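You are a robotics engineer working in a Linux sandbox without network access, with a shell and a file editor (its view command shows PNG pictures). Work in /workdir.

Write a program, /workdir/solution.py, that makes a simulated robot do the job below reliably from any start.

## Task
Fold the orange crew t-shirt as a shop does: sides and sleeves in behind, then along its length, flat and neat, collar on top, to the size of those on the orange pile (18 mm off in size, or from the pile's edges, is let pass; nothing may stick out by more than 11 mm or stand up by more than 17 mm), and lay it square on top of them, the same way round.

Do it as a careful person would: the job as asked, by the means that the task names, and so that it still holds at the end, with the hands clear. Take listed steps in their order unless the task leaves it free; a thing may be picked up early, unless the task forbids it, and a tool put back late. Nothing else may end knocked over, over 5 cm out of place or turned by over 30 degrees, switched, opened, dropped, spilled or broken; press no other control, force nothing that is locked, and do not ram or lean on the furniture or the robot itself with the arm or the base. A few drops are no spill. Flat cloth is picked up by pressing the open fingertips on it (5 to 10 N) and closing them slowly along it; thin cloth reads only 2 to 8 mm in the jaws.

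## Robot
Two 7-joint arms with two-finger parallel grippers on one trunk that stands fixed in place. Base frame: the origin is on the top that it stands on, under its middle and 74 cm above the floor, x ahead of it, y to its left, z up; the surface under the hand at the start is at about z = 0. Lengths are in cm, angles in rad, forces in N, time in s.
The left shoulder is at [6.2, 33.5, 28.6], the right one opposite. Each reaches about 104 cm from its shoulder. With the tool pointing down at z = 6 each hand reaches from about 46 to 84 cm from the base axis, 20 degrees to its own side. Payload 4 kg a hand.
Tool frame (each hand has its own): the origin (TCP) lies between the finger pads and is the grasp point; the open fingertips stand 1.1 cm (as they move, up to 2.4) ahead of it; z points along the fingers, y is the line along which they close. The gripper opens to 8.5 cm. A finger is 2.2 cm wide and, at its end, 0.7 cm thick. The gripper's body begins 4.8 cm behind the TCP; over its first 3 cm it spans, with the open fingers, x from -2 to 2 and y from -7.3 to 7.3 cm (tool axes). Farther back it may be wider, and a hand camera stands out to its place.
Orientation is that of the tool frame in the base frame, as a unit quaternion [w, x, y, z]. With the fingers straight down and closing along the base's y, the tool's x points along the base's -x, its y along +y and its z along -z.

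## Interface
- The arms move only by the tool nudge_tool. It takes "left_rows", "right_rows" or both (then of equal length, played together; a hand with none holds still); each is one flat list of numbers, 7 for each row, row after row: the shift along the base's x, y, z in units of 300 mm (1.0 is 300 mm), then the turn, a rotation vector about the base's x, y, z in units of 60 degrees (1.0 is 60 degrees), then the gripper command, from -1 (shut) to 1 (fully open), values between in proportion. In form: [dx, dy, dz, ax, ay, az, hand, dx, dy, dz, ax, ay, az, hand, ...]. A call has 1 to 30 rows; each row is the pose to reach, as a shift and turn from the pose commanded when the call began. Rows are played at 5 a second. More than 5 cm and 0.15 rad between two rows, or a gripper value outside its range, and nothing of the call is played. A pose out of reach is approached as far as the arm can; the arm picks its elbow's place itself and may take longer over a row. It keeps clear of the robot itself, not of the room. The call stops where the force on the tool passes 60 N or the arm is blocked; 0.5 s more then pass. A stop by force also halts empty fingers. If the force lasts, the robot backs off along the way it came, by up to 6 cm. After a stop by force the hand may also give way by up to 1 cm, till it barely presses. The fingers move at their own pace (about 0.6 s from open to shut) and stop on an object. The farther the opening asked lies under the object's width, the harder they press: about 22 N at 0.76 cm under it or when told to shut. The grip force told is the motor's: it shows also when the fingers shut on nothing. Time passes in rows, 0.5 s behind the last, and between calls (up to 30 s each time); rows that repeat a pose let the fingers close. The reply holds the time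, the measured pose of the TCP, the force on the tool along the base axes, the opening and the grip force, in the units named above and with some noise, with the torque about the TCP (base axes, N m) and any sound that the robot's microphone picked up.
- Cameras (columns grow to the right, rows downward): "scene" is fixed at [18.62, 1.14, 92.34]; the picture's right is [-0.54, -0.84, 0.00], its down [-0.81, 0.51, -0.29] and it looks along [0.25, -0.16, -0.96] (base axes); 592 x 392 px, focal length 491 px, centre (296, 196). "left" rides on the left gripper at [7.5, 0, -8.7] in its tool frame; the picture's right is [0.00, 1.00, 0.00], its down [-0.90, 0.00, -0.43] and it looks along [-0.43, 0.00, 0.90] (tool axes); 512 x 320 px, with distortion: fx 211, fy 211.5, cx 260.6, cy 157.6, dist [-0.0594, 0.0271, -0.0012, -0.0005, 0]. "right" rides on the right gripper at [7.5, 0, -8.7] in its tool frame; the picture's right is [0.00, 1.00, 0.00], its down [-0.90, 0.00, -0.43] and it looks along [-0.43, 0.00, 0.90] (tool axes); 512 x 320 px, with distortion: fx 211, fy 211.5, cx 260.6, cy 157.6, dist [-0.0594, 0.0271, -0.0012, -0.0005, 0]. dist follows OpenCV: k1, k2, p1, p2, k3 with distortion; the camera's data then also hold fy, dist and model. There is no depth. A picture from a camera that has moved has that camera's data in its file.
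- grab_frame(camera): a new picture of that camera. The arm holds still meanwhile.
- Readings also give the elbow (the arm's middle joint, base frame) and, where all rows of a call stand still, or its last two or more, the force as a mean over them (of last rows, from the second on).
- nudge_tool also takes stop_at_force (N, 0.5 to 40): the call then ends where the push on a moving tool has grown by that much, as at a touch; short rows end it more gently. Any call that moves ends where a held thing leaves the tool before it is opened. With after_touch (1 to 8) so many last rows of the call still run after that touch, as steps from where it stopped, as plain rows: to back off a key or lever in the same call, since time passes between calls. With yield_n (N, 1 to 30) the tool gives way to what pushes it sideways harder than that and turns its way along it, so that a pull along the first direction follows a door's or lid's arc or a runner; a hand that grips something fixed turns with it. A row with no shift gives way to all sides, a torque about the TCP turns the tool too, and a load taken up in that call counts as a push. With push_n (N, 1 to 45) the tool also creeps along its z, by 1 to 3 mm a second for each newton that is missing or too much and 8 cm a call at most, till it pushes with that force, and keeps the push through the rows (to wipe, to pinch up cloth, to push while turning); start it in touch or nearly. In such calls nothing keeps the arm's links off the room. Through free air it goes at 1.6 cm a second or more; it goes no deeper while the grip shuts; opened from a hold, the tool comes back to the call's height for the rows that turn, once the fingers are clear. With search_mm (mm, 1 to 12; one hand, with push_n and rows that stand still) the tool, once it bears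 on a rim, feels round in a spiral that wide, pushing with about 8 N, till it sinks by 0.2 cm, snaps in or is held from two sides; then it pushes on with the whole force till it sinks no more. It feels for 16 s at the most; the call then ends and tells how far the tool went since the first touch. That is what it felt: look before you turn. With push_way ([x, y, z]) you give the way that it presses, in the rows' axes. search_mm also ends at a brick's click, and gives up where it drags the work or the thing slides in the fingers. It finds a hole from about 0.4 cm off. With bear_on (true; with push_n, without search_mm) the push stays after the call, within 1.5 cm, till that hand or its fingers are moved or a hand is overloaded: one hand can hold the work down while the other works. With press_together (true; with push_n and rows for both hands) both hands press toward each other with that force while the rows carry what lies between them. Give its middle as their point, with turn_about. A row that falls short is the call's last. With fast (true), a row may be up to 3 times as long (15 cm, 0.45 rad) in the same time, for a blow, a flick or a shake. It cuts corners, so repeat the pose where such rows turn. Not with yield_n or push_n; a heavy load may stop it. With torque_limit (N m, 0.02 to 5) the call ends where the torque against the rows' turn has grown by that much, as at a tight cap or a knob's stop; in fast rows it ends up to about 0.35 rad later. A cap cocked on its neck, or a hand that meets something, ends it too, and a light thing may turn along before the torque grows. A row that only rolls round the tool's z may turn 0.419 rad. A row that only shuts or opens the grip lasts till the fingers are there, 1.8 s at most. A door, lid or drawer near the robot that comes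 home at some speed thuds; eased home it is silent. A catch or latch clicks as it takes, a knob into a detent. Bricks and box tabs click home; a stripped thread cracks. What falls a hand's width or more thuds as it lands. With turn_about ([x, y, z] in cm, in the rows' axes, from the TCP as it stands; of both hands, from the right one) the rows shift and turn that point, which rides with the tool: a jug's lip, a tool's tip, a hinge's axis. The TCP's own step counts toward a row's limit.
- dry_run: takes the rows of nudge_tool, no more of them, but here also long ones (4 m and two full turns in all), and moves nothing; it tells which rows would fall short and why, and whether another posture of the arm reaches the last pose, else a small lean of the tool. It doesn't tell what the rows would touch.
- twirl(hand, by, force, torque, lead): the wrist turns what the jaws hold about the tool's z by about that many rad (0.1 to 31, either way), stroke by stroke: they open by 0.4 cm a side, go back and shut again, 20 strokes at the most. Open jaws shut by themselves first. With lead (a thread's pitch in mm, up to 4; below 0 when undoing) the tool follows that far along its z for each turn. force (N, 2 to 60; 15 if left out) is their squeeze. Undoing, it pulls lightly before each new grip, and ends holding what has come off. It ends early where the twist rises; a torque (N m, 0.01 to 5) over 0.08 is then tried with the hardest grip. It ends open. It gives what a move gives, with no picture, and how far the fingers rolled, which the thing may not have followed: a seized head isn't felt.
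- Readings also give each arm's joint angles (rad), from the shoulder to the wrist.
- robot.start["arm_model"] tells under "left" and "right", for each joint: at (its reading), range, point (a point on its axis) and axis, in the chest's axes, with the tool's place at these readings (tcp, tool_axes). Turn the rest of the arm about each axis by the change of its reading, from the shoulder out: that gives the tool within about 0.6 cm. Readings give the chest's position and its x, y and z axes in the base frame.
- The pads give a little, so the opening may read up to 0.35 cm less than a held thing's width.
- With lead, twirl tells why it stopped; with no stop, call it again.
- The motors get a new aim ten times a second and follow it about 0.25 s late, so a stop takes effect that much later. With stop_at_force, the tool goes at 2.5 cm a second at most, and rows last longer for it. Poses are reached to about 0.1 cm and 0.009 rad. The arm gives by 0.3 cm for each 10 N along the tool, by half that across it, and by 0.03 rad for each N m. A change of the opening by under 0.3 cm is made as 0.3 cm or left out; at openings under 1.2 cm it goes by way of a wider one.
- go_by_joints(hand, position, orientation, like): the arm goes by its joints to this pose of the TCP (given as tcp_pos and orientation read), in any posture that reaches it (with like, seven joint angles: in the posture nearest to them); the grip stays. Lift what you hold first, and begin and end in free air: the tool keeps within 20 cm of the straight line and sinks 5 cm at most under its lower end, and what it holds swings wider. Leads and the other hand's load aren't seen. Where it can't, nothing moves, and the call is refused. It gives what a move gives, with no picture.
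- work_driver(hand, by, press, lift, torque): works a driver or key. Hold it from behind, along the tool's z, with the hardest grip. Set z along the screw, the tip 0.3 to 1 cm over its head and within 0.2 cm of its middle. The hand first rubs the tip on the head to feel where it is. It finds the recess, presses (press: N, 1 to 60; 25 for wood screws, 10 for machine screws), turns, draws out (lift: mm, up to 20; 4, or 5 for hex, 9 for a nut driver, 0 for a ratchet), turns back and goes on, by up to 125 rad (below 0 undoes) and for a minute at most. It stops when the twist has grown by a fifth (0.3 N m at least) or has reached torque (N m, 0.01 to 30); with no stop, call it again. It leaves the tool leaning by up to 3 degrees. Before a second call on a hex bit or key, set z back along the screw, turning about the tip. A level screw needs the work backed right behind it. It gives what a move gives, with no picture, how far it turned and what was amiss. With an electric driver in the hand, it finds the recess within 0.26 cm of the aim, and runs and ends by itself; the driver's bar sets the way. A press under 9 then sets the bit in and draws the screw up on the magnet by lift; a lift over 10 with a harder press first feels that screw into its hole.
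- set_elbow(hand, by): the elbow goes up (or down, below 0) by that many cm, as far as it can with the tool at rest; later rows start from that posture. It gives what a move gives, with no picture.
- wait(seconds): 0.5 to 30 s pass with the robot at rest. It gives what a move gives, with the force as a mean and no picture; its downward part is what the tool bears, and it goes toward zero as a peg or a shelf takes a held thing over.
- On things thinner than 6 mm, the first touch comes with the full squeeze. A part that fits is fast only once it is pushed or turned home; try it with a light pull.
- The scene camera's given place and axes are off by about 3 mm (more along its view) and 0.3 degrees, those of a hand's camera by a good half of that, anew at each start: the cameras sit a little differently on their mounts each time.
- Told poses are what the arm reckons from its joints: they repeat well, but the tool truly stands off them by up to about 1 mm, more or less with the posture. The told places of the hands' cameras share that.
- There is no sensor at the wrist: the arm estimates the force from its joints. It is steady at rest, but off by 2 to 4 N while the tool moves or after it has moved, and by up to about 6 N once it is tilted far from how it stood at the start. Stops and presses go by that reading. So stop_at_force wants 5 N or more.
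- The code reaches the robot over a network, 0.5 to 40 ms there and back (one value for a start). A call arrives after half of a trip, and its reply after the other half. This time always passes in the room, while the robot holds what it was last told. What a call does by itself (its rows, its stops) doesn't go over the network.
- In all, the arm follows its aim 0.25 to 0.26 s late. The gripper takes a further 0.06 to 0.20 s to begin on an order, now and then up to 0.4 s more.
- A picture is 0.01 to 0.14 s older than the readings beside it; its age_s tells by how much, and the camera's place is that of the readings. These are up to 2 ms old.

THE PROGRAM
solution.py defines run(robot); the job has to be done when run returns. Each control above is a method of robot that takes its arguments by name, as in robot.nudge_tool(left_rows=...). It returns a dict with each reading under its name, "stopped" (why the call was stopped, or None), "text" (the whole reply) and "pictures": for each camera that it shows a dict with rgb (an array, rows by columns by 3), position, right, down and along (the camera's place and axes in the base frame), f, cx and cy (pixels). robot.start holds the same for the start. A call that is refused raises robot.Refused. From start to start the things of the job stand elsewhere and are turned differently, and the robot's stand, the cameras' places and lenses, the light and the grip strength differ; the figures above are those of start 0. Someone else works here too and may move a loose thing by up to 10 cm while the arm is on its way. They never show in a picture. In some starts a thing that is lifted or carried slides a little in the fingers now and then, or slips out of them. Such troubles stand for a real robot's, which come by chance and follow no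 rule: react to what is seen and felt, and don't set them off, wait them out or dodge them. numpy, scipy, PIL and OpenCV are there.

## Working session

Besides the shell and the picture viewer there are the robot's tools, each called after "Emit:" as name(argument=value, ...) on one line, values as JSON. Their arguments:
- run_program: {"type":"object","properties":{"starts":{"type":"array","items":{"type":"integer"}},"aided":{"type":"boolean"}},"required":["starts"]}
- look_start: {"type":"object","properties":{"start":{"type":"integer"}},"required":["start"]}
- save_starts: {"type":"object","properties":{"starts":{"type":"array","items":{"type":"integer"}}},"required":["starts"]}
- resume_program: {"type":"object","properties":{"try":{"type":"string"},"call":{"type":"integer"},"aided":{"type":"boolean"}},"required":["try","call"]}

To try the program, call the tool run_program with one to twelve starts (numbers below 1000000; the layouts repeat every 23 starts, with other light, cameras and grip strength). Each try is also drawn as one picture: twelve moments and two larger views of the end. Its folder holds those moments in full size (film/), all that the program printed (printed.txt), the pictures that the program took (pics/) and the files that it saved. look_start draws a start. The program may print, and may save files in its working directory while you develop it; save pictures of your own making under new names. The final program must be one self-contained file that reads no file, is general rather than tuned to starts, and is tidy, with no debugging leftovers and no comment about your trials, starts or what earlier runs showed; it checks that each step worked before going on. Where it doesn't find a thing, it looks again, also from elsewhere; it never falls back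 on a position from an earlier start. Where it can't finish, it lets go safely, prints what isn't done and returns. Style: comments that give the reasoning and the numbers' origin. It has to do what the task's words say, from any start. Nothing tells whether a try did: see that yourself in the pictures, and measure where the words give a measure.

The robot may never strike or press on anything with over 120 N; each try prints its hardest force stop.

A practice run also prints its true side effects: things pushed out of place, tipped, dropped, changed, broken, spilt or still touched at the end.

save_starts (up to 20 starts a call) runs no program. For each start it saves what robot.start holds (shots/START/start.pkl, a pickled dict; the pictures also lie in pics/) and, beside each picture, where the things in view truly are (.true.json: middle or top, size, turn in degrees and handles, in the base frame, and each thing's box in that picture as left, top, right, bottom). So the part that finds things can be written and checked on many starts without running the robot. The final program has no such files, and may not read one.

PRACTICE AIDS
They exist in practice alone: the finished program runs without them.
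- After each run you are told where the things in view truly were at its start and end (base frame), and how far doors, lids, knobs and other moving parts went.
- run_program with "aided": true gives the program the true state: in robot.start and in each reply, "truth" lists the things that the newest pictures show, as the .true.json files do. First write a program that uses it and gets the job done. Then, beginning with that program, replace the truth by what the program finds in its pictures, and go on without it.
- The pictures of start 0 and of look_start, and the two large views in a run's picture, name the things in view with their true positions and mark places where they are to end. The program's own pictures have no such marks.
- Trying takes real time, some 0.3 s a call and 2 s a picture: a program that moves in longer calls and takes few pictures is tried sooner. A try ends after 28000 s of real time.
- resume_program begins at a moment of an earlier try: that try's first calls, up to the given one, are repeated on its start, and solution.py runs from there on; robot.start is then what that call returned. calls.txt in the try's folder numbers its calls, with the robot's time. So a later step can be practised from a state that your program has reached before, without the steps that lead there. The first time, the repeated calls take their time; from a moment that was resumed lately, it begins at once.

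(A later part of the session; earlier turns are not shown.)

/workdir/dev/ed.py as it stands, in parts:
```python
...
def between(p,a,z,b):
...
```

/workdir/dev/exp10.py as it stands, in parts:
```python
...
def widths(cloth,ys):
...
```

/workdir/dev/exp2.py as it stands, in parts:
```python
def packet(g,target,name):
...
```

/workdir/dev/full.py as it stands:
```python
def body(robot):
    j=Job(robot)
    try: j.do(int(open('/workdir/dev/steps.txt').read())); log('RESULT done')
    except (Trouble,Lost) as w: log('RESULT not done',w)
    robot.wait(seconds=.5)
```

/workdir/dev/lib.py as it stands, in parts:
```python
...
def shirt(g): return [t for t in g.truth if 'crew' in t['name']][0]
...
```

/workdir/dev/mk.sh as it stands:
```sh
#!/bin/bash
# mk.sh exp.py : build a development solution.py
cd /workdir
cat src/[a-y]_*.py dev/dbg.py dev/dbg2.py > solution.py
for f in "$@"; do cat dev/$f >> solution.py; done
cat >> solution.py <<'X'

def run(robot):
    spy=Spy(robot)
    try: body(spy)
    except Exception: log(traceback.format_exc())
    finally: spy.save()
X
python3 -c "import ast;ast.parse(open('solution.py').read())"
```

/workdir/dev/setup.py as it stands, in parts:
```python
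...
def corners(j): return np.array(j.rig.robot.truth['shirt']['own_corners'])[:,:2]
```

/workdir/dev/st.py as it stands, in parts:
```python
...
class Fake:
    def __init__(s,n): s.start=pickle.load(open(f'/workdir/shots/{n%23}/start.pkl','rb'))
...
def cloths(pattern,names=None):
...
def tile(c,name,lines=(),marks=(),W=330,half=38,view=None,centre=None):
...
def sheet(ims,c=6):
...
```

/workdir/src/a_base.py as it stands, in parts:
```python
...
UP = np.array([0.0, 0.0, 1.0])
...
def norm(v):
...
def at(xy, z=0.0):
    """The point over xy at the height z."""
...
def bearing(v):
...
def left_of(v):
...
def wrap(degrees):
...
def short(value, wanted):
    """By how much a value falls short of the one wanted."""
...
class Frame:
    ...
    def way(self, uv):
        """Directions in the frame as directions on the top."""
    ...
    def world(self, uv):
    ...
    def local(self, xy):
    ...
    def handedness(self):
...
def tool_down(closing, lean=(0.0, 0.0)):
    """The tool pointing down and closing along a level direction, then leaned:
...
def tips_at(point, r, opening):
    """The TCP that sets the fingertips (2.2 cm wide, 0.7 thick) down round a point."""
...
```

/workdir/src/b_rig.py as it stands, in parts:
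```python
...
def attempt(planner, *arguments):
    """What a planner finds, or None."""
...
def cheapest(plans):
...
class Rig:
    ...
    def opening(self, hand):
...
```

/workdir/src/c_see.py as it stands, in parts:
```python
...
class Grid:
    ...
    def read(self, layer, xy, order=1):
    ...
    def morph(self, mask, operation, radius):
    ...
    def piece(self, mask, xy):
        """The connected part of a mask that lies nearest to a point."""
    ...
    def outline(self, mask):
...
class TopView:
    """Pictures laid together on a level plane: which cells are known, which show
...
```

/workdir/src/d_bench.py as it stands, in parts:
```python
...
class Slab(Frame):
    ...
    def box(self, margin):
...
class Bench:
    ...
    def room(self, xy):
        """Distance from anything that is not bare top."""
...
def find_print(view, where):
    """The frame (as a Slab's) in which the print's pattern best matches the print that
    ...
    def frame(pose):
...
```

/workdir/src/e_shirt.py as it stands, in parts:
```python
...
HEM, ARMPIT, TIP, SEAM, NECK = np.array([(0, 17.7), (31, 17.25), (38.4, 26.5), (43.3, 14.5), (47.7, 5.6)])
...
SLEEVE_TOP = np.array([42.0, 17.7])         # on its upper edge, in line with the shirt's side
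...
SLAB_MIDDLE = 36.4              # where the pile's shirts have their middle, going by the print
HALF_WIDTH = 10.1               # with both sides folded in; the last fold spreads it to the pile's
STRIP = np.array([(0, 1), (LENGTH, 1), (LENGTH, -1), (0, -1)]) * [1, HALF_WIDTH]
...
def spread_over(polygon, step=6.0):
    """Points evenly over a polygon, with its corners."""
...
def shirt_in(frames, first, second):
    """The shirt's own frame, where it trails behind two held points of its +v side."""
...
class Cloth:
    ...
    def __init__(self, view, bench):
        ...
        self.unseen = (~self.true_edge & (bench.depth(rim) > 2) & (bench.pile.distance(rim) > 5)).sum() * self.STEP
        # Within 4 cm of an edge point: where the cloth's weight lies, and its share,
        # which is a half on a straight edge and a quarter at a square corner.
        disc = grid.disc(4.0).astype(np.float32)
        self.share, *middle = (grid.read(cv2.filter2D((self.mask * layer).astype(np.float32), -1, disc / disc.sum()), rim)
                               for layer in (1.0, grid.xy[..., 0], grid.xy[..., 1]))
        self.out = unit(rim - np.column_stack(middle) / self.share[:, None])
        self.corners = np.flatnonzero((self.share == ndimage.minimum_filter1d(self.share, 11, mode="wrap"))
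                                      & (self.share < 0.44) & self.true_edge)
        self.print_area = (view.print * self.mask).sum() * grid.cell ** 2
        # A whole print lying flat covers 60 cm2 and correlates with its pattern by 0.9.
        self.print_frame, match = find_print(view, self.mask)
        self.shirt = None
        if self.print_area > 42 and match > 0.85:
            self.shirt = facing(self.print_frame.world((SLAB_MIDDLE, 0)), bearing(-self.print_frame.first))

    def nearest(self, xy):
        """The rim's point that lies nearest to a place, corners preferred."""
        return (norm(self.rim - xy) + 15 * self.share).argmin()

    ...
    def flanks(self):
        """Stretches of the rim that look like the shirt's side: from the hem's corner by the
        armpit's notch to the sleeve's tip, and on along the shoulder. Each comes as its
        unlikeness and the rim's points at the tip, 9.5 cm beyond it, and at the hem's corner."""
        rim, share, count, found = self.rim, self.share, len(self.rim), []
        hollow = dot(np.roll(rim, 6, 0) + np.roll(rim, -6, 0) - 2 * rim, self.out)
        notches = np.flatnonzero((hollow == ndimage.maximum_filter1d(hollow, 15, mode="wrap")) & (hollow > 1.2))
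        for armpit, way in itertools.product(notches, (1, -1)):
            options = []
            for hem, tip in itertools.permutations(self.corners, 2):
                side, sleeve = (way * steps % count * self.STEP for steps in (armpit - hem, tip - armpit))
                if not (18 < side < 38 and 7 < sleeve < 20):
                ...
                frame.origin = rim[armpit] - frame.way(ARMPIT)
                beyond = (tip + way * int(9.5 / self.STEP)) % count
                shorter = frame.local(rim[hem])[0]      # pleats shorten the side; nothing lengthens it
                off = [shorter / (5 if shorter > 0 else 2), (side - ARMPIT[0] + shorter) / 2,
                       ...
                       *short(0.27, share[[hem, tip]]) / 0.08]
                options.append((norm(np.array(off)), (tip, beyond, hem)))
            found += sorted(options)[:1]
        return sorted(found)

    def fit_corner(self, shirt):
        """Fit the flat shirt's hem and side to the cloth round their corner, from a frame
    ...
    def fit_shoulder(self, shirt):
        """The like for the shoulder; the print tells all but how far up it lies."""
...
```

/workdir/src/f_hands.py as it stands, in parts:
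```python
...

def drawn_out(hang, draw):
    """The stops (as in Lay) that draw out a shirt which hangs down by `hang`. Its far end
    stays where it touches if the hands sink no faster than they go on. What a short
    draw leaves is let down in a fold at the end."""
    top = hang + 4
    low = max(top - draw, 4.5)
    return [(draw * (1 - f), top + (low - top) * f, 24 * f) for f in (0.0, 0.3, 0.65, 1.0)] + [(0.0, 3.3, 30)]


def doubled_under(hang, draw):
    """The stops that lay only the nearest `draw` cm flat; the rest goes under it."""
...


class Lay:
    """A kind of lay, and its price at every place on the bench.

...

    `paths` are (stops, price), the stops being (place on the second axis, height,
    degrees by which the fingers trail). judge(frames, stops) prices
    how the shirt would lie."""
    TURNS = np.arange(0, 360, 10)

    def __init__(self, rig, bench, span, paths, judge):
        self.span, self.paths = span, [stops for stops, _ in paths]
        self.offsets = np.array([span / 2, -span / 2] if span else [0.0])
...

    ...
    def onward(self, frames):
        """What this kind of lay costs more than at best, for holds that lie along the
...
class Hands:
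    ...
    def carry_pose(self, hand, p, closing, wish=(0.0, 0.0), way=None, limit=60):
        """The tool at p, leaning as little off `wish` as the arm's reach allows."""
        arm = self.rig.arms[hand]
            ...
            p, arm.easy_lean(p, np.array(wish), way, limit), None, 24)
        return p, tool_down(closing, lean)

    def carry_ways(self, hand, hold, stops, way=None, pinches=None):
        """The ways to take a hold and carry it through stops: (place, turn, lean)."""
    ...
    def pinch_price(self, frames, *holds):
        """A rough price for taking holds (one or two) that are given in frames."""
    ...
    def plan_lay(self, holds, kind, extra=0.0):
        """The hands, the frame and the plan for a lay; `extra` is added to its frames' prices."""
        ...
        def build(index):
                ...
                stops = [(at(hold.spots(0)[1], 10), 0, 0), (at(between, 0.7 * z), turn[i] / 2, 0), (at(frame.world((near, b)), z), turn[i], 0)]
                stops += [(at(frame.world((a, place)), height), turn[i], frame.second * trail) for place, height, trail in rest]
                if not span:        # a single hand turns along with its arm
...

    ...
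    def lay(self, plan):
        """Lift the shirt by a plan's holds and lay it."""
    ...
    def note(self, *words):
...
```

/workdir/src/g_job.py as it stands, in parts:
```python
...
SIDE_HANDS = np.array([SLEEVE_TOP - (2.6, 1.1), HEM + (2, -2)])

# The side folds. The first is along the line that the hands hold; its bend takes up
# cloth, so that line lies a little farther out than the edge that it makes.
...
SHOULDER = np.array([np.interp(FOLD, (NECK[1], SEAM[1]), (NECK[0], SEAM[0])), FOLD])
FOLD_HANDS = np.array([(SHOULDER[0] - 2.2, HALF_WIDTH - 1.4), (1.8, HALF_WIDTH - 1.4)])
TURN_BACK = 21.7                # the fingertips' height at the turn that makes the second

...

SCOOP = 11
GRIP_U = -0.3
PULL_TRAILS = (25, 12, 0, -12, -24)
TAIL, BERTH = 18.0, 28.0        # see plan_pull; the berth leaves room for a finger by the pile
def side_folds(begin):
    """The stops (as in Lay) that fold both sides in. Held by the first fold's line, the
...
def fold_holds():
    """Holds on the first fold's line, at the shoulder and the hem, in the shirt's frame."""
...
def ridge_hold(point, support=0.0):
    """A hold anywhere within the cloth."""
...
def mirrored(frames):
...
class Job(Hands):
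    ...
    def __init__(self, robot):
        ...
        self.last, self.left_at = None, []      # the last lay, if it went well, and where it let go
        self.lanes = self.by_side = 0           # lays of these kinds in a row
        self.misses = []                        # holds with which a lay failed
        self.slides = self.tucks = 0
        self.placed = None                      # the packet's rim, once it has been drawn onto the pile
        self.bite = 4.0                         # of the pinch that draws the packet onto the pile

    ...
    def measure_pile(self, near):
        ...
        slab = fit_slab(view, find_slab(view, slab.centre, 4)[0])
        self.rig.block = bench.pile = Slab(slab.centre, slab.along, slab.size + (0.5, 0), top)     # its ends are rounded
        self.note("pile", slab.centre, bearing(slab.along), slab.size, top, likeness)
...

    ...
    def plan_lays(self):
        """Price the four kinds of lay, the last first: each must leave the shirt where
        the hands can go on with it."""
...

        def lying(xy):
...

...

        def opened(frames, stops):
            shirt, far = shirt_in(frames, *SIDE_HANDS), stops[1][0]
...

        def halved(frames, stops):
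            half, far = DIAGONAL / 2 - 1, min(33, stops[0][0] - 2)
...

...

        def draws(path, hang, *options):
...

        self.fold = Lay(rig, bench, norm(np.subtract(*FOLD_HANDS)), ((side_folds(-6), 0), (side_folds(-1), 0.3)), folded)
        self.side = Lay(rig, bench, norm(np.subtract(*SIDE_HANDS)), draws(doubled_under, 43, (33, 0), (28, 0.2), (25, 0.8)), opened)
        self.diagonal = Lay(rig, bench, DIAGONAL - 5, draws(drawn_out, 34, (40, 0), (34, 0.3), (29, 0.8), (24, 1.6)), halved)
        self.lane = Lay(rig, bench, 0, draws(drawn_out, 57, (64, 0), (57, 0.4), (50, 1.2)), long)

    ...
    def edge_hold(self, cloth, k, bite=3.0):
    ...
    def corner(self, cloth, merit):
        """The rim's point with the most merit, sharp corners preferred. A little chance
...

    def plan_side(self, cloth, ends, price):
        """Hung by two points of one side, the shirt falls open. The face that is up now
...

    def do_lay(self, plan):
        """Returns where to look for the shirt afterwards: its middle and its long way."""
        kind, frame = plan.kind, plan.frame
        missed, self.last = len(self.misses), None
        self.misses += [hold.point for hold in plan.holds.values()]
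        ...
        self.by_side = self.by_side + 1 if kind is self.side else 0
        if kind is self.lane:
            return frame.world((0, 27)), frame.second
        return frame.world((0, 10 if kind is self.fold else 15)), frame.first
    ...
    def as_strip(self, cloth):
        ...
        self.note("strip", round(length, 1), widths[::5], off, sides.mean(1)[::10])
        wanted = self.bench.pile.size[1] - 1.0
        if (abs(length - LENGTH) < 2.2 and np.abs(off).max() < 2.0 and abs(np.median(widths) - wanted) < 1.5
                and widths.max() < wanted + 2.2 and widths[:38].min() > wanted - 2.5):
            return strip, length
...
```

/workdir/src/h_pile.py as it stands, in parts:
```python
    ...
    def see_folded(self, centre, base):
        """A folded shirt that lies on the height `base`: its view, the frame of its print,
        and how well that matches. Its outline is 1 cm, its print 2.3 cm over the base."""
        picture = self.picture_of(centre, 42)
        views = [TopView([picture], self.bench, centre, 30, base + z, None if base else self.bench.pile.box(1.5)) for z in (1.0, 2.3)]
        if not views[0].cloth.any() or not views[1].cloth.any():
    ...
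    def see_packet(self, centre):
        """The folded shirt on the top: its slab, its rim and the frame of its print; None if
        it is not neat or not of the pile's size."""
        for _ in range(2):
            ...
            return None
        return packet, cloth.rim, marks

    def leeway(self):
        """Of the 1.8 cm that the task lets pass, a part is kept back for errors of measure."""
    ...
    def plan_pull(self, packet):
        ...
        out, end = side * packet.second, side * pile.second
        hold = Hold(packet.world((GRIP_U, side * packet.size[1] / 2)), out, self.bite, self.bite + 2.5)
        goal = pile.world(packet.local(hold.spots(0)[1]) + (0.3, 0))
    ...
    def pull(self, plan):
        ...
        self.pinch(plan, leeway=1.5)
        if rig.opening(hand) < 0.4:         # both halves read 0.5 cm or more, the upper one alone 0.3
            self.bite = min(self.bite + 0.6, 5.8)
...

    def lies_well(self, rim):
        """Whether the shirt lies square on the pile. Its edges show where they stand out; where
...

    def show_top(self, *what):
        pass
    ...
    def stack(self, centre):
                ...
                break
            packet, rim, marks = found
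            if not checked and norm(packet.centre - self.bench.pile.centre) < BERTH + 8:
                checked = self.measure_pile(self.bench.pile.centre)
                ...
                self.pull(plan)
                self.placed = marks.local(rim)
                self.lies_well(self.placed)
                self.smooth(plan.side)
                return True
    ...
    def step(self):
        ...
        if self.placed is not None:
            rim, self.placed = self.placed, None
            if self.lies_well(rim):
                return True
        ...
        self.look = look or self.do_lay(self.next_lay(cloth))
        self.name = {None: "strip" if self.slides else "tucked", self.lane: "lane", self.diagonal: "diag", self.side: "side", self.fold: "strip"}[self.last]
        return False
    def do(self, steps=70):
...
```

View /workdir/dev/v.png

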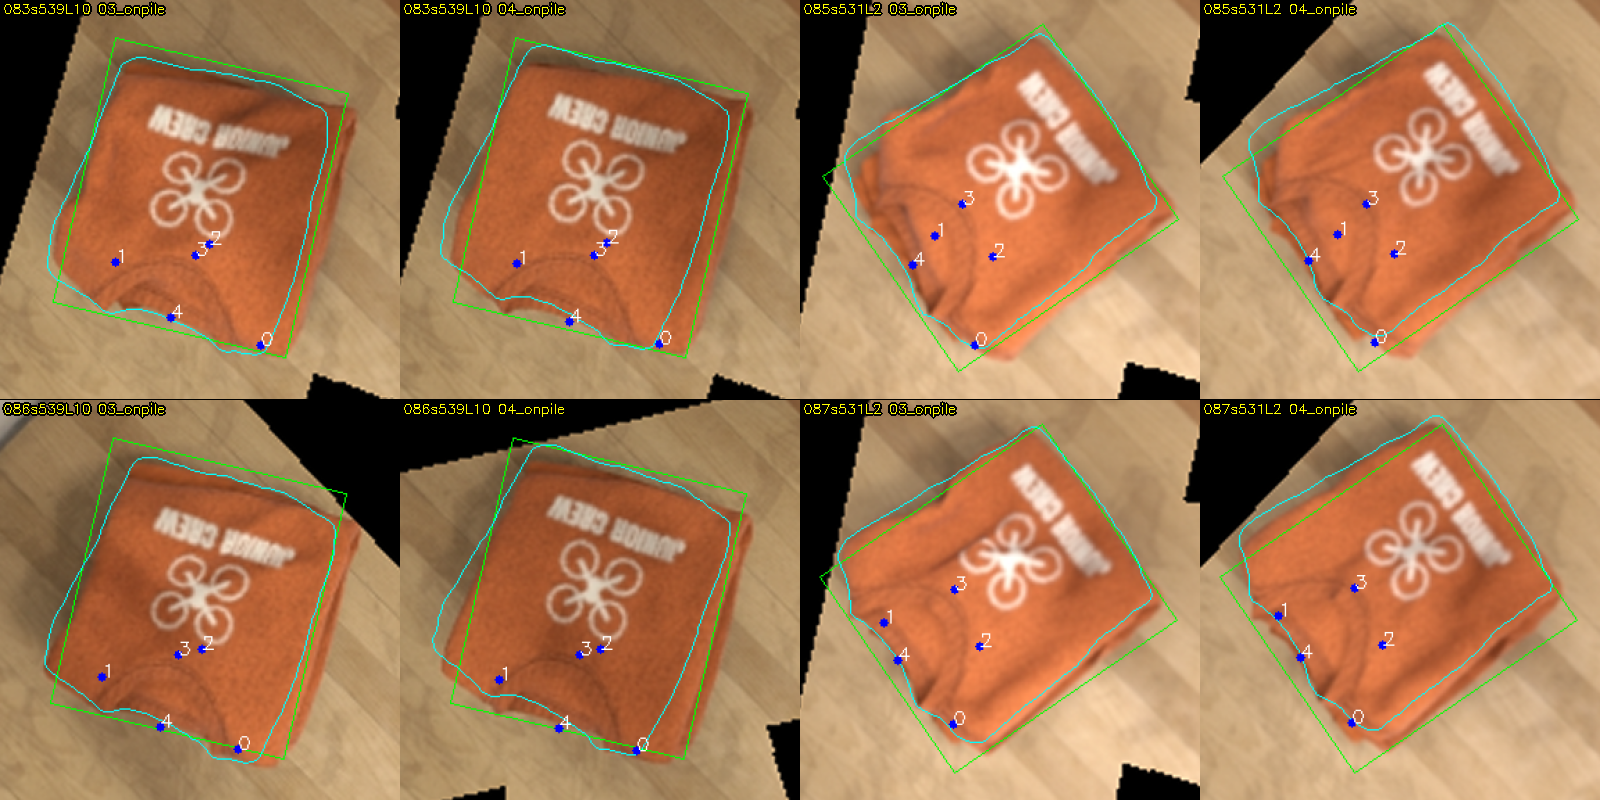

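```bash
cd /workdir; rm -rf old/src_087; cp -r src old/src_087; python3 - <<'E'
import sys; sys.path.insert(0,'dev'); from ed import *
H='src/h_pile.py'
# ---- f_hands
between(F,'def drawn_out(hang, draw):','def doubled_under','''def drawn_out(hang, draw):
    """The stops (as in Lay) that draw out a shirt which hangs down by `hang`. Its far end is
    set down early and dragged, which uncurls it. The hands sink no faster than they go on;
    what a short draw leaves is let down in a fold at the end."""
    begin, top = draw - 3, 0.83 * hang
    low = max(top - begin, 4.5)
    return [(draw, hang + 4, 0), *((begin * (1 - f), top + (low - top) * f, 24 * f) for f in (0.0, 0.5, 1.0)), (0.0, 3.3, 30)]


''')
sub(F,'''    degrees by which the fingers trail). judge(frames, stops) prices
    how the shirt would lie."""''','''    degrees by which the fingers trail). judge(frames, stops) prices how the shirt would
    lie. `slant` is the share of their height by which the first hand goes higher, the
    second lower."""''')
sub(F,'''    def __init__(self, rig, bench, span, paths, judge):
        self.span, self.paths = span, [stops for stops, _ in paths]''','''    def __init__(self, rig, bench, span, paths, judge, slant=0.0):
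        self.span, self.slant, self.paths = span, slant, [stops for stops, _ in paths]''')
sub(F,'''                stops += [(at(frame.world((a, place)), height), turn[i], frame.second * trail) for place, height, trail in rest]''',
'''                stops += [(at(frame.world((a, place)), height * (1 + kind.slant * np.sign(a))), turn[i], frame.second * trail)
                          for place, height, trail in rest]''')
sub(F,'''        """The tool at p, leaning as little off `wish` as the arm's reach allows."""''','''        """The tool at p, leaning as little off `wish` as the arm's reach allows, and high
        enough for the fingers to open without meeting the top."""''')
sub(F,'''        return p, tool_down(closing, lean)

    def carry_ways''','''        r = tool_down(closing, lean)
        return at(p, max(p[2], tips_at(UP * 0.4, r, 4.0)[2])), r

    def carry_ways''')
# ---- e_shirt
sub(E,'HALF_WIDTH = 10.1               # with both sides folded in; the last fold spreads it to the pile\'s','HALF_WIDTH = 9.8                # with both sides folded in; the last fold spreads it to the pile\'s')
sub(E,'''                                      & (self.share < 0.44) & self.true_edge)''','''                                      & (self.share < 0.44))''')
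sub(E,'''        self.print_frame, match = find_print(view, self.mask)
        self.shirt = None
''','''        self.print_frame, match = find_print(view, self.mask)
        for picture in view.pictures if self.print_area > 42 and match < 0.88 else ():
            # Where it lies high, it shows double at the seam of two pictures.
            alone = TopView([picture], bench, self.print_frame.origin, 20, 1.5, bench.pile.box(1.5))
            found = find_print(alone, grid.read(self.depth, alone.grid.xy) > 0)
            self.print_frame, match = max((self.print_frame, match), found, key=lambda pair: pair[1])
        self.shirt = None
''')
sub(E,'''        armpit's notch to the sleeve's tip, and on along the shoulder. Each comes as its
        unlikeness and the rim's points at the tip, 9.5 cm beyond it, and at the hem's corner."""''','''        armpit's notch to the sleeve's tip, and on along the shoulder. They come as their
        unlikeness and the two points of the rim by which to lift them. Held by the sleeve's
        very tip the chest may pleat, so a point 9.5 cm beyond it is better; but only where
        the shoulder lies open, or that edge is a fold of several layers."""''')
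sub(E,'''                beyond = (tip + way * int(9.5 / self.STEP)) % count
''','''                beyond, neck = ((tip + way * int(far / self.STEP)) % count for far in (9.5, 22))
''')
sub(E,'''                options.append((norm(np.array(off)), (tip, beyond, hem)))
            found += sorted(options)[:1]
        return sorted(found)
''','''                options.append((norm(np.array(off)), tip, beyond, neck, hem))
            for unlike, tip, beyond, neck, hem in sorted(options)[:1]:
                shoulder_open = norm(rim[neck] - rim[armpit]) > 18
                found += [(unlike, (beyond, hem)), (unlike + 0.6, (tip, hem))] if shoulder_open else [(unlike, (tip, hem))]
        return found

    def corner_pairs(self):
        """The like for any two corners that are about as far apart as a side's ends."""
        pairs = [(norm(self.rim[a] - self.rim[b]), [a, b]) for a, b in itertools.combinations(self.corners, 2)]
        return [(abs(apart - norm(TIP - HEM)) / 8 + 6 * short(0.2, self.share[ends]).sum(), tuple(ends))
                for apart, ends in pairs if 30 < apart < 43]
''')
# ---- g_job
sub(G,'''# The side folds. The first''','''# Where they hold a shirt whose sides are folded in, to let its far side fall open again.
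EDGE_HANDS = np.array([(43.0, HALF_WIDTH - 2), (2.0, HALF_WIDTH - 2)])

# The side folds. The first''')
sub(G,'''TURN_BACK = 21.7                # the fingertips' height at the turn that makes the second''','''TURN_BACK = 20.7                # the fingertips' height at the turn that makes the second
FOLD_SLANT = 0.018              # without it the hem's end comes out 0.8 cm wider than the collar's''')
sub(G,'''SCOOP = 11
GRIP_U = -0.3
PULL_TRAILS''','''# The pull onto the pile. Leaned by SCOOP degrees, the outer finger reaches the top while the
# inner one presses on the cloth, and so gets under both halves. It grips PULL_GRIP from the
# middle toward the collar, whose corner would else roll under.
SCOOP, PULL_GRIP = 11, 0.5
PULL_TRAILS''')
sub(G,'''        self.lanes = self.by_side = 0           # lays of these kinds in a row
''','''        self.tries = []                         # the kinds of lay since work was last begun anew
        self.repeated = False                   # whether the last lay had the holds of the one before
''')
sub(G,"self.bite = 4.0    ","self.bite = 4.3    ")
sub(G,"# the packet's rim, once it has been drawn onto the pile","# the packet and its print's place, once it is on the pile")
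sub(G,"slab.size + (0.5, 0), top)","slab.size + (0.9, 0), top)")
sub(G,'"""Price the four kinds of lay,','"""Price the kinds of lay,')
between(G,'        def opened(frames, stops):','        def halved','''        def opened(frames, shirt, far):
            return (lying(frames.world(spread_over(np.array([(22, -1), (27, far), (-21, far), (-21, -1)]))))
                    + self.pinch_price(shirt, *fold_holds()) + self.fold.onward(mirrored(shirt)) / 2
                    + (short(bench.room(shirt.world([SLEEVE_TOP, HEM])).min(1), 3.5) / 2) ** 2)

        def near_side(frames, stops):
            return opened(frames, shirt_in(frames, *SIDE_HANDS), stops[1][0])

        def far_side(frames, _):
            return opened(frames, mirrored(shirt_in(frames, *EDGE_HANDS)), 28)

''')
between(G,'        self.fold = Lay(','        self.diagonal = Lay','''        def span(hands):
            return norm(hands[0] - hands[1])

        self.fold = Lay(rig, bench, span(FOLD_HANDS), ((side_folds(-6), 0), (side_folds(-1), 0.3)), folded, FOLD_SLANT)
        self.reopen = Lay(rig, bench, span(EDGE_HANDS), draws(drawn_out, 35, (36, 0), (32, 0.4), (29, 1.0)), far_side)
        self.side = Lay(rig, bench, span(SIDE_HANDS), draws(doubled_under, 43, (33, 0), (28, 0.2), (25, 0.8)), near_side)
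''')
between(G,'    def plan_side(self','    def do_lay','''    def plan_open(self, cloth, ends, kind):
        """Hung by two points of one side, the shirt falls open. The face that is up now
        stays up where the cloth ends on the same side of the holds."""
        holds = [self.edge_hold(cloth, k) for k in ends]
        same = kind.frames.handedness() == np.sign(left_of(holds[0].point - holds[1].point) @ (cloth.centre - holds[1].point))
        # A first lay by the side is often followed by a second, which can turn the shirt over.
        return self.plan_lay(holds, kind, np.where(same == (cloth.print_area > 8), 0.0, 20.0 if self.side in self.tries else 4.0))

    def plan_reopen(self, cloth):
        """The lay that opens side folds which have come out badly, or None."""
        strip, length, sides = cloth.strip()
        if not (44 < length < 52 and 16 < np.median(sides[:, 1] - sides[:, 0]) < 26 and cloth.print_area > 20):
            return None
        ends = [[cloth.nearest(strip.world((u, side * HALF_WIDTH))) for u in (SHOULDER[0], 0)] for side in (1, -1)]
        return cheapest(attempt(self.plan_open, cloth, pair, self.reopen) for pair in ends)

    def same_holds(self, points):
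        """Whether two points are those by which the last lay had the shirt's side."""
        return self.last is self.side and (norm(np.array(points)[:, None] - self.left_at).min(1) < 8).all()

    def side_choices(self, cloth):
        """Pairs of the rim's points that may be the ends of a side, the likeliest first. After
        a lay by both hands the shirt is nearly flat, so a poorer likeness will do."""
        flat = self.last not in (None, self.lane)
        choices = [choice for choice in cloth.flanks() if choice[0] < (3.2 if flat else 2.2)]
        if flat:
            choices += [(3.2 + unlike, ends) for unlike, ends in cloth.corner_pairs()]
        # The same holds give the same lay; that is of use only to turn the shirt over.
        if self.last is self.side and cloth.print_area < 8 and not self.repeated:
            return sorted(choices + [(3.0, tuple(cloth.nearest(xy) for xy in self.left_at))])
        return sorted(choice for choice in choices if not self.same_holds(cloth.rim[list(choice[1])]))

    def plan_side(self, cloth):
        """The best lay by the shirt's side, or None."""
        best = None
        for unlike, ends in self.side_choices(cloth)[:4]:
            self.note("choice", round(unlike, 1), cloth.rim[list(ends)])
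            if best and best.cost < 3 * unlike + 2:
                break
            if plan := attempt(self.plan_open, cloth, ends, self.side):
                plan.cost += 3 * unlike
                best = cheapest([best, plan])
        return best

    def next_lay(self, cloth):
        """The plan that takes a shirt which is not yet folded farthest on. One that several
        lays have not put right is tangled, and is begun anew."""
        plan = cloth.shirt and cheapest(attempt(self.plan_fold, cloth, shirt) for shirt in (cloth.shirt, mirrored(cloth.shirt)))
        if not plan and self.last in (self.fold, None) and self.tries.count(self.reopen) < 3:
            plan = self.plan_reopen(cloth)
        if not plan and self.tries.count(self.side) < 4:
            plan = self.plan_side(cloth)
        # Hung by one point, the shirt's lowest point is a corner; laid out long, that is its
        # far end. Hung by that one, the far end is the opposite corner, 53 to 58 cm away.
        far = self.corner(cloth, norm(cloth.rim - self.left_at[0]) if self.last is self.lane else 0.3 * norm(cloth.rim - cloth.centre))
        near = self.corner(cloth, norm(cloth.rim - cloth.rim[far]))
        self.note("length", norm(cloth.rim[far] - cloth.rim[near]))
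        enough = 53 - 1.5 * short(2, self.tries.count(self.lane))
        if not plan and self.last is self.lane and norm(cloth.rim[far] - cloth.rim[near]) > enough:
            plan = attempt(self.plan_lay, [self.edge_hold(cloth, k) for k in (far, near)], self.diagonal)
        for k in (far, near, *cloth.corners):
            plan = plan or attempt(self.plan_lay, [self.edge_hold(cloth, k, 3.0 if self.last is self.lane else 4.0)], self.lane)
        middle = cloth.view.grid.xy.reshape(-1, 2)[np.minimum(cloth.depth, self.bench.room(cloth.view.grid.xy) - 4).argmax()]
        return plan or self.plan_lay([ridge_hold(middle)], self.lane)

''')
between(G,'        missed, self.last = len(self.misses), None','        if kind is self.lane:\n            return frame','''        points = [hold.point for hold in plan.holds.values()]
        self.repeated = kind is self.side and self.same_holds(points)
        self.last, self.misses = None, self.misses + points
        self.lay(plan)
        del self.misses[-len(points):]
        # The corners lie down 2 cm outside the places where the hands let go.
        self.last, self.left_at = kind, frame.world(np.c_[kind.offsets * 1.1, -2 + 0 * kind.offsets])
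        self.slides = 0
        if kind is self.lane and self.tries[-1:] != [kind]:
            self.tries = []
        self.tries.append(kind)
''')
sub(G,"wanted = self.bench.pile.size[1] - 1.0","wanted = self.bench.pile.size[1] - 1.8        # the last fold spreads it by that much")
sub(G,"and abs(np.median(widths) - wanted) < 1.5\n                and widths.max() < wanted + 2.2 and widths[:38].min() > wanted - 2.5):","and abs(np.median(widths) - wanted) < 1.5\n                and widths.max() < wanted + 2.4 and widths[:38].min() > wanted - 2.2):")
# ---- h_pile
sub(H,"Its outline is 1 cm, its print 2.3 cm over the base.","Its outline is 1.5 cm, its print 2.3 cm over the base.")
sub(H,"for z in (1.0, 2.3)]","for z in (1.5, 2.3)]")
sub(H,"packet.world((GRIP_U, side","packet.world((-PULL_GRIP, side")
sub(H,"if rig.opening(hand) < 0.4:         # both halves read 0.5 cm or more, the upper one alone 0.3","if rig.opening(hand) < 0.42:        # both halves read 0.55 cm or more, the upper one alone 0.3")
sub(H,'''its slab, its rim and the frame of its print; None if
        it is not neat''','''its slab, and its print's place in that; None if
        it is not neat''')
sub(H,"        return packet, cloth.rim, marks\n","        return packet, packet.local(marks.origin)\n")
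between(H,'    def lies_well(self','    def show_top','''    def lies_well(self, packet, print_place):
        """Whether the shirt lies square on the pile. Its edges show only where they stand out
        over the pile's; the opposite edge then falls short by as much, and by what the shirt
        is smaller. The print tells the rest, but roughly: the upper half gives way."""
        pile = self.bench.pile
        view, marks, match = self.see_folded(pile.centre, pile.top)
        rim = pile.local(view.grid.outline(view.grid.piece(view.grid.morph(view.cloth, cv2.MORPH_OPEN, 0.5), pile.centre)))
        over = np.abs(rim).max(0) - pile.size / 2 + short(packet.size, pile.size)
        shift, turn = pile.local(marks.origin) - print_place, wrap(bearing(marks.first) - bearing(pile.first))
        self.show_top(view, "onpile", [pile.corners()])
        self.note("onpile", np.r_[-rim.min(0), rim.max(0)] - np.tile(pile.size / 2, 2), over, shift, round(turn, 1), round(match, 2))
        return match > 0.85 and abs(turn) < 10 and over.max() < self.leeway() + 0.2 and (np.abs(shift) < (2.0, 3.0)).all()

''')
sub(H,"            packet, rim, marks = found\n","            packet = found[0]\n")
sub(H,'''                self.placed = marks.local(rim)
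                self.lies_well(self.placed)
''','''                self.placed = found
''')
sub(H,'''            rim, self.placed = self.placed, None
            if self.lies_well(rim):''','''            placed, self.placed = self.placed, None
            if self.lies_well(*placed):''')
sub(H,'self.side: "side", self.fold: "strip"}','self.side: "side", self.fold: "strip", self.reopen: "reopen"}')
E
grep -n "by_side\|self.lanes\|GRIP_U\|\.corners\b" src/*.py
cat > dev/t35.py <<'E'
from st import *
ims=[]
for name,j,s,c in cloths(sys.argv[1],sys.argv[2].split(',')):
    if c.shirt and any(max(c.fit_shoulder(f)[1],c.fit_corner(f)[1])<.7 for f in (c.shirt,mirrored(c.shirt))): continue
    F=sorted([f for f in c.flanks() if f[0]<3.2]+[(3.2+a,b) for a,b in c.corner_pairs()])[:3]; t=name+'\n'+' '.join(f'{f[0]:.1f}' for f in F)
    tr=s['truth']
    ims.append(tile(c,t,[c.rim[list(f[1])] for f in F],tr['own_corners']+[tr['neck']] if tr else [],W=300,half=36))
sheet(ims,6)
E
cd dev; OMP_NUM_THREADS=1 python3 t35.py '080*' side,diag
```

```text
src/d_bench.py:22:        return np.array([at(xy, z) for xy in self.corners(margin) for z in (0.0, self.top)])
src/e_shirt.py:76:        self.corners = np.flatnonzero((self.share == ndimage.minimum_filter1d(self.share, 11, mode="wrap"))
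src/e_shirt.py:110:            for hem, tip in itertools.permutations(self.corners, 2):
src/e_shirt.py:130:        pairs = [(norm(self.rim[a] - self.rim[b]), [a, b]) for a, b in itertools.combinations(self.corners, 2)]
src/g_job.py:339:        for k in (far, near, *cloth.corners):
src/h_pile.py:25:        self.show(cloth, "packet", [packet.corners()])
src/h_pile.py:83:        outline = along_rim(Slab((0, 0), heading(0), size, 0).corners(), 4.0)
src/h_pile.py:95:        outline = along_rim(packet.local(packet.corners()), 4.0)
src/h_pile.py:157:        self.show_top(view, "onpile", [pile.corners()])
```

View /workdir/dev/v.png

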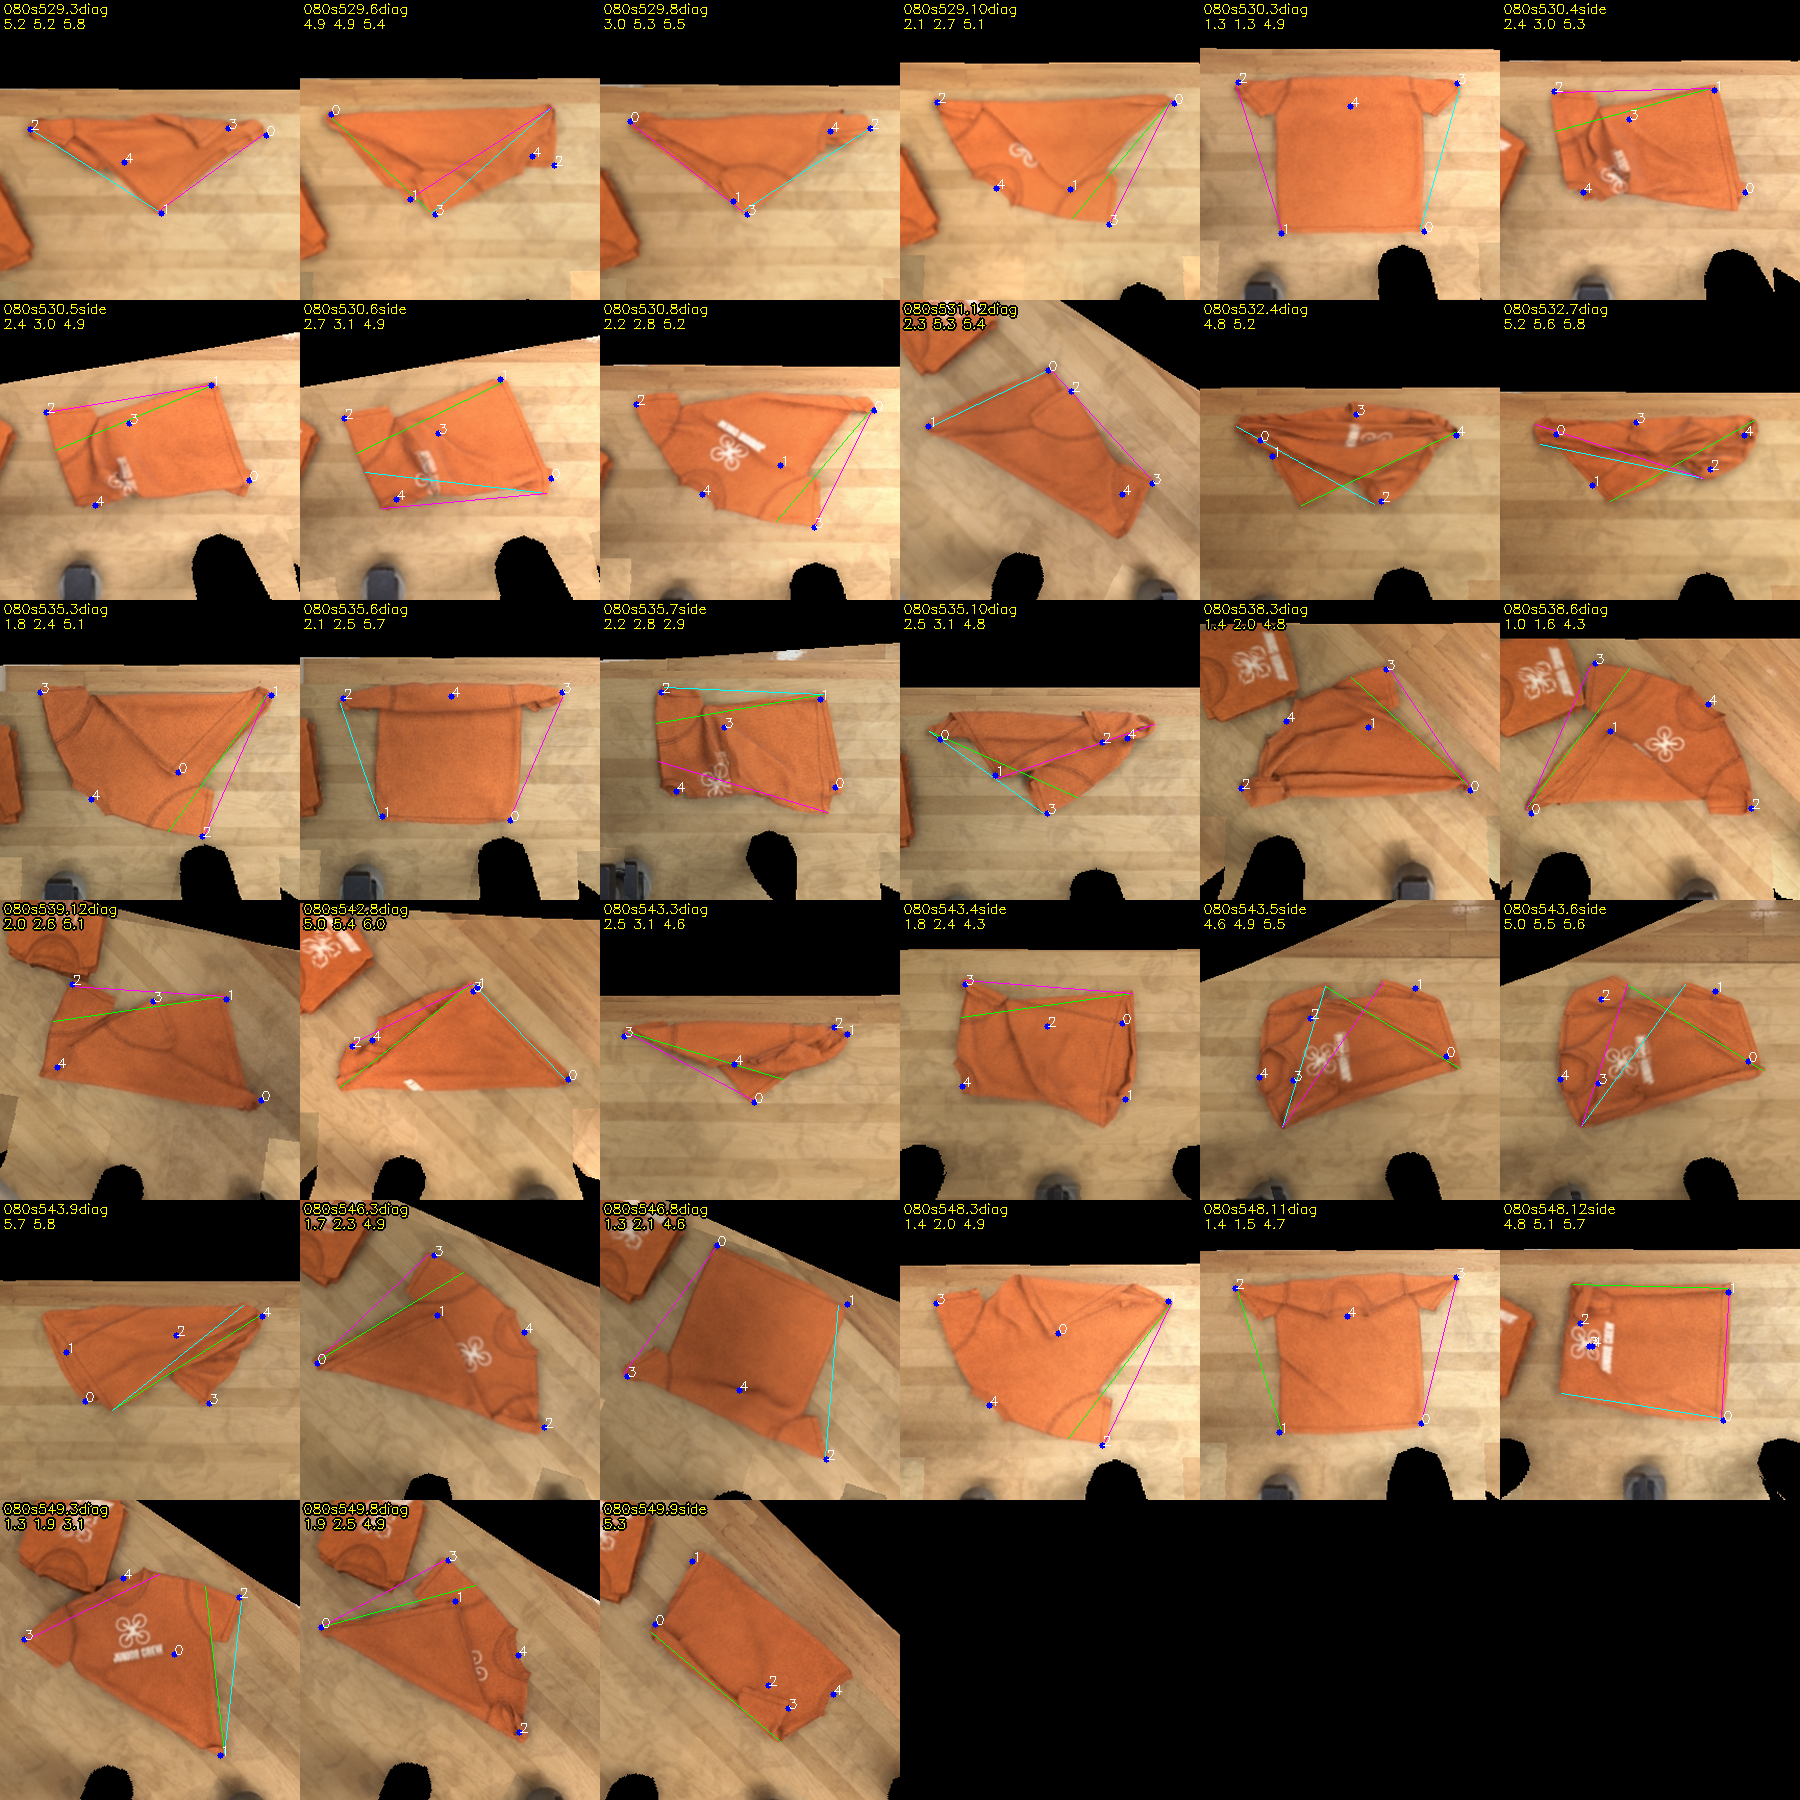

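```bash
cd /workdir; export OMP_NUM_THREADS=1; sed -i 's/self.left_at).min(1) < 8).all()/self.left_at).min(1) < 6).all()/' src/g_job.py; echo 16 > dev/steps.txt; dev/mk.sh full.py; python3 dev/sim.py 4,21 'NOTE lay,NOTE choice,RESULT,Trouble,NOTE onpile,NOTE packet,NOTE stations,NOTE berth,Error'
```

```text
== 4 94s
NOTE stations 65 [2.6, 3.4, 4.2, 4.7, 5.1, 5.4, 5.7, 6.5, 8.3] cpu 64
NOTE lay ('left',) [24.0, -20.0] 0 -90 64 0.38 0.36 0.35 cpu 73
NOTE lay ('left', 'right') [24.0, 8.0] 90 180 40 2.81 2.22 0.84 cpu 75
NOTE choice 1.2 [[55.5, 9.2], [24.2, 36.0]] cpu 76
NOTE lay ('right', 'left') [28.0, 6.0] -120 150 13 3.55 2.22 1.34 cpu 79
NOTE choice 1.8 [[58.2, 18.3], [24.2, 36.0]] cpu 79
NOTE choice 3.0 [[16.6, -11.2], [36.7, 24.7]] cpu 81
NOTE lay ('right', 'left') [44.0, -2.0] -130 -40 10 3.1 2.1 1.6 cpu 82
NOTE choice 5.1 [[36.7, 24.7], [16.6, -11.7]] cpu 82
NOTE lay ('right', 'left') [40.0, -6.0] -130 -40 -6 3.08 2.7 2.48 cpu 83
NOTE packet [29.3, 8.6] 70 [24.0, 21.0] -0.2 0.93 [-0.0, 0.0] -0.1 0.98 cpu 88
NOTE berth [34.0, 10.0] -27 2 169 cpu 89
NOTE packet [34.0, 8.0] -3 [24.0, 20.9] -0.1 0.93 [-0.0, -0.0] -0.2 0.98 cpu 90
NOTE berth [34.0, 10.0] -27 2 27 cpu 90
NOTE packet [34.0, 10.0] -27 [24.0, 21.0] -0.1 0.93 [-0.0, 0.0] -0.0 0.98 cpu 91
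NOTE berth [34.0, 10.0] -27 2 2 cpu 92
NOTE onpile [-0.3, -0.3, -0.3, -0.3] [0.5, 0.5] [0.0, -0.0] -0.1 0.93 cpu 93
RESULT done
== 21 115s
NOTE stations 51 [3.1, 4.6, 5.0, 5.5, 5.7, 6.2, 7.3] cpu 58
NOTE lay ('left',) [24.0, -22.0] 0 -90 64 0.41 0.38 0.37 cpu 66
NOTE lay ('left', 'right') [22.0, 4.0] 90 180 34 5.0 3.72 1.64 cpu 70
NOTE choice 4.1 [[54.1, 14.5], [22.3, 32.1]] cpu 71
NOTE lay ('right', 'left') [22.0, 24.0] -100 170 18 5.22 4.37 3.31 cpu 75
NOTE choice 5.7 [[22.4, -24.6], [47.9, -7.0]] cpu 75
NOTE choice 3.0 [[17.2, 3.7], [24.0, 44.3]] cpu 76
NOTE lay ('right', 'left') [52.0, 6.0] -130 -40 18 3.22 3.04 2.93 cpu 76
NOTE choice 4.5 [[45.4, 13.5], [24.0, 44.3]] cpu 76
NOTE lay ('right', 'left') [38.0, -12.0] -130 -40 -6 7.8 6.24 5.88 cpu 79
NOTE choice 4.9 [[8.3, -19.6], [35.4, 12.8]] cpu 80
NOTE lay ('left',) [24.0, -22.0] 0 -90 64 0.41 0.38 0.37 cpu 81
NOTE lay ('left', 'right') [22.0, 4.0] 90 180 34 5.0 3.72 1.64 cpu 85
NOTE choice 1.1 [[51.4, 3.4], [22.4, -24.1]] cpu 86
NOTE lay ('left', 'right') [24.0, 4.0] 100 -170 13 3.68 3.34 2.2 cpu 89
NOTE choice 1.7 [[54.1, -5.7], [22.4, -24.1]] cpu 89
NOTE choice 3.0 [[19.2, 24.4], [25.7, -16.3]] cpu 90
NOTE lay ('left', 'right') [42.0, -4.0] 40 -50 13 3.99 3.23 2.75 cpu 93
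NOTE choice 4.6 [[25.7, -16.3], [47.7, 14.2]] cpu 93
NOTE choice 4.2 [[27.7, -18.4], [32.5, 20.6]] cpu 94
NOTE lay ('left',) [30.0, -6.0] 10 -80 64 1.62 0.82 0.42 cpu 96
NOTE lay ('left', 'right') [24.0, 6.0] 90 180 40 3.57 3.2 1.99 cpu 99
NOTE choice 4.1 [[58.2, 16.3], [24.6, 34.2]] cpu 100
NOTE lay ('right', 'left') [24.0, 6.0] -80 -170 13 5.63 4.38 2.75 cpu 104
NOTE choice 5.7 [[24.4, -22.6], [52.0, -4.7]] cpu 104
NOTE choice 5.2 [[26.5, -14.8], [47.4, 14.3]] cpu 105
NOTE choice 5.4 [[52.2, -7.4], [29.9, 28.1]] cpu 105
NOTE choice 5.6 [[47.4, 14.3], [18.9, 25.7]] cpu 105
NOTE choice 6.1 [[40.0, -18.1], [47.4, 14.3]] cpu 105
NOTE lay ('right',) [68.0, 22.0] 130 40 64 0.69 0.68 0.53 cpu 106
NOTE lay ('right', 'left') [50.0, 2.0] -130 -40 29 3.45 3.25 3.09 cpu 108
NOTE choice 2.3 [[32.8, 19.8], [66.3, 22.9]] cpu 109
NOTE choice 3.2 [[31.3, -19.8], [32.8, 19.8]] cpu 109
NOTE choice 3.9 [[66.3, 22.9], [32.8, 19.8]] cpu 109
NOTE choice 4.9 [[66.3, 22.9], [26.8, 6.8]] cpu 109
NOTE lay ('left', 'right') [48.0, 2.0] 40 -50 13 2.86 2.82 2.78 cpu 109
NOTE choice 3.0 [[64.6, 14.2], [33.7, -12.4]] cpu 111
NOTE lay ('left', 'right') [24.0, 4.0] 100 -170 13 3.7 3.39 2.2 cpu 113
NOTE choice 5.0 [[33.7, -12.4], [32.0, 21.1]] cpu 113
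RESULT not done the shirt would not come out neat enough
```

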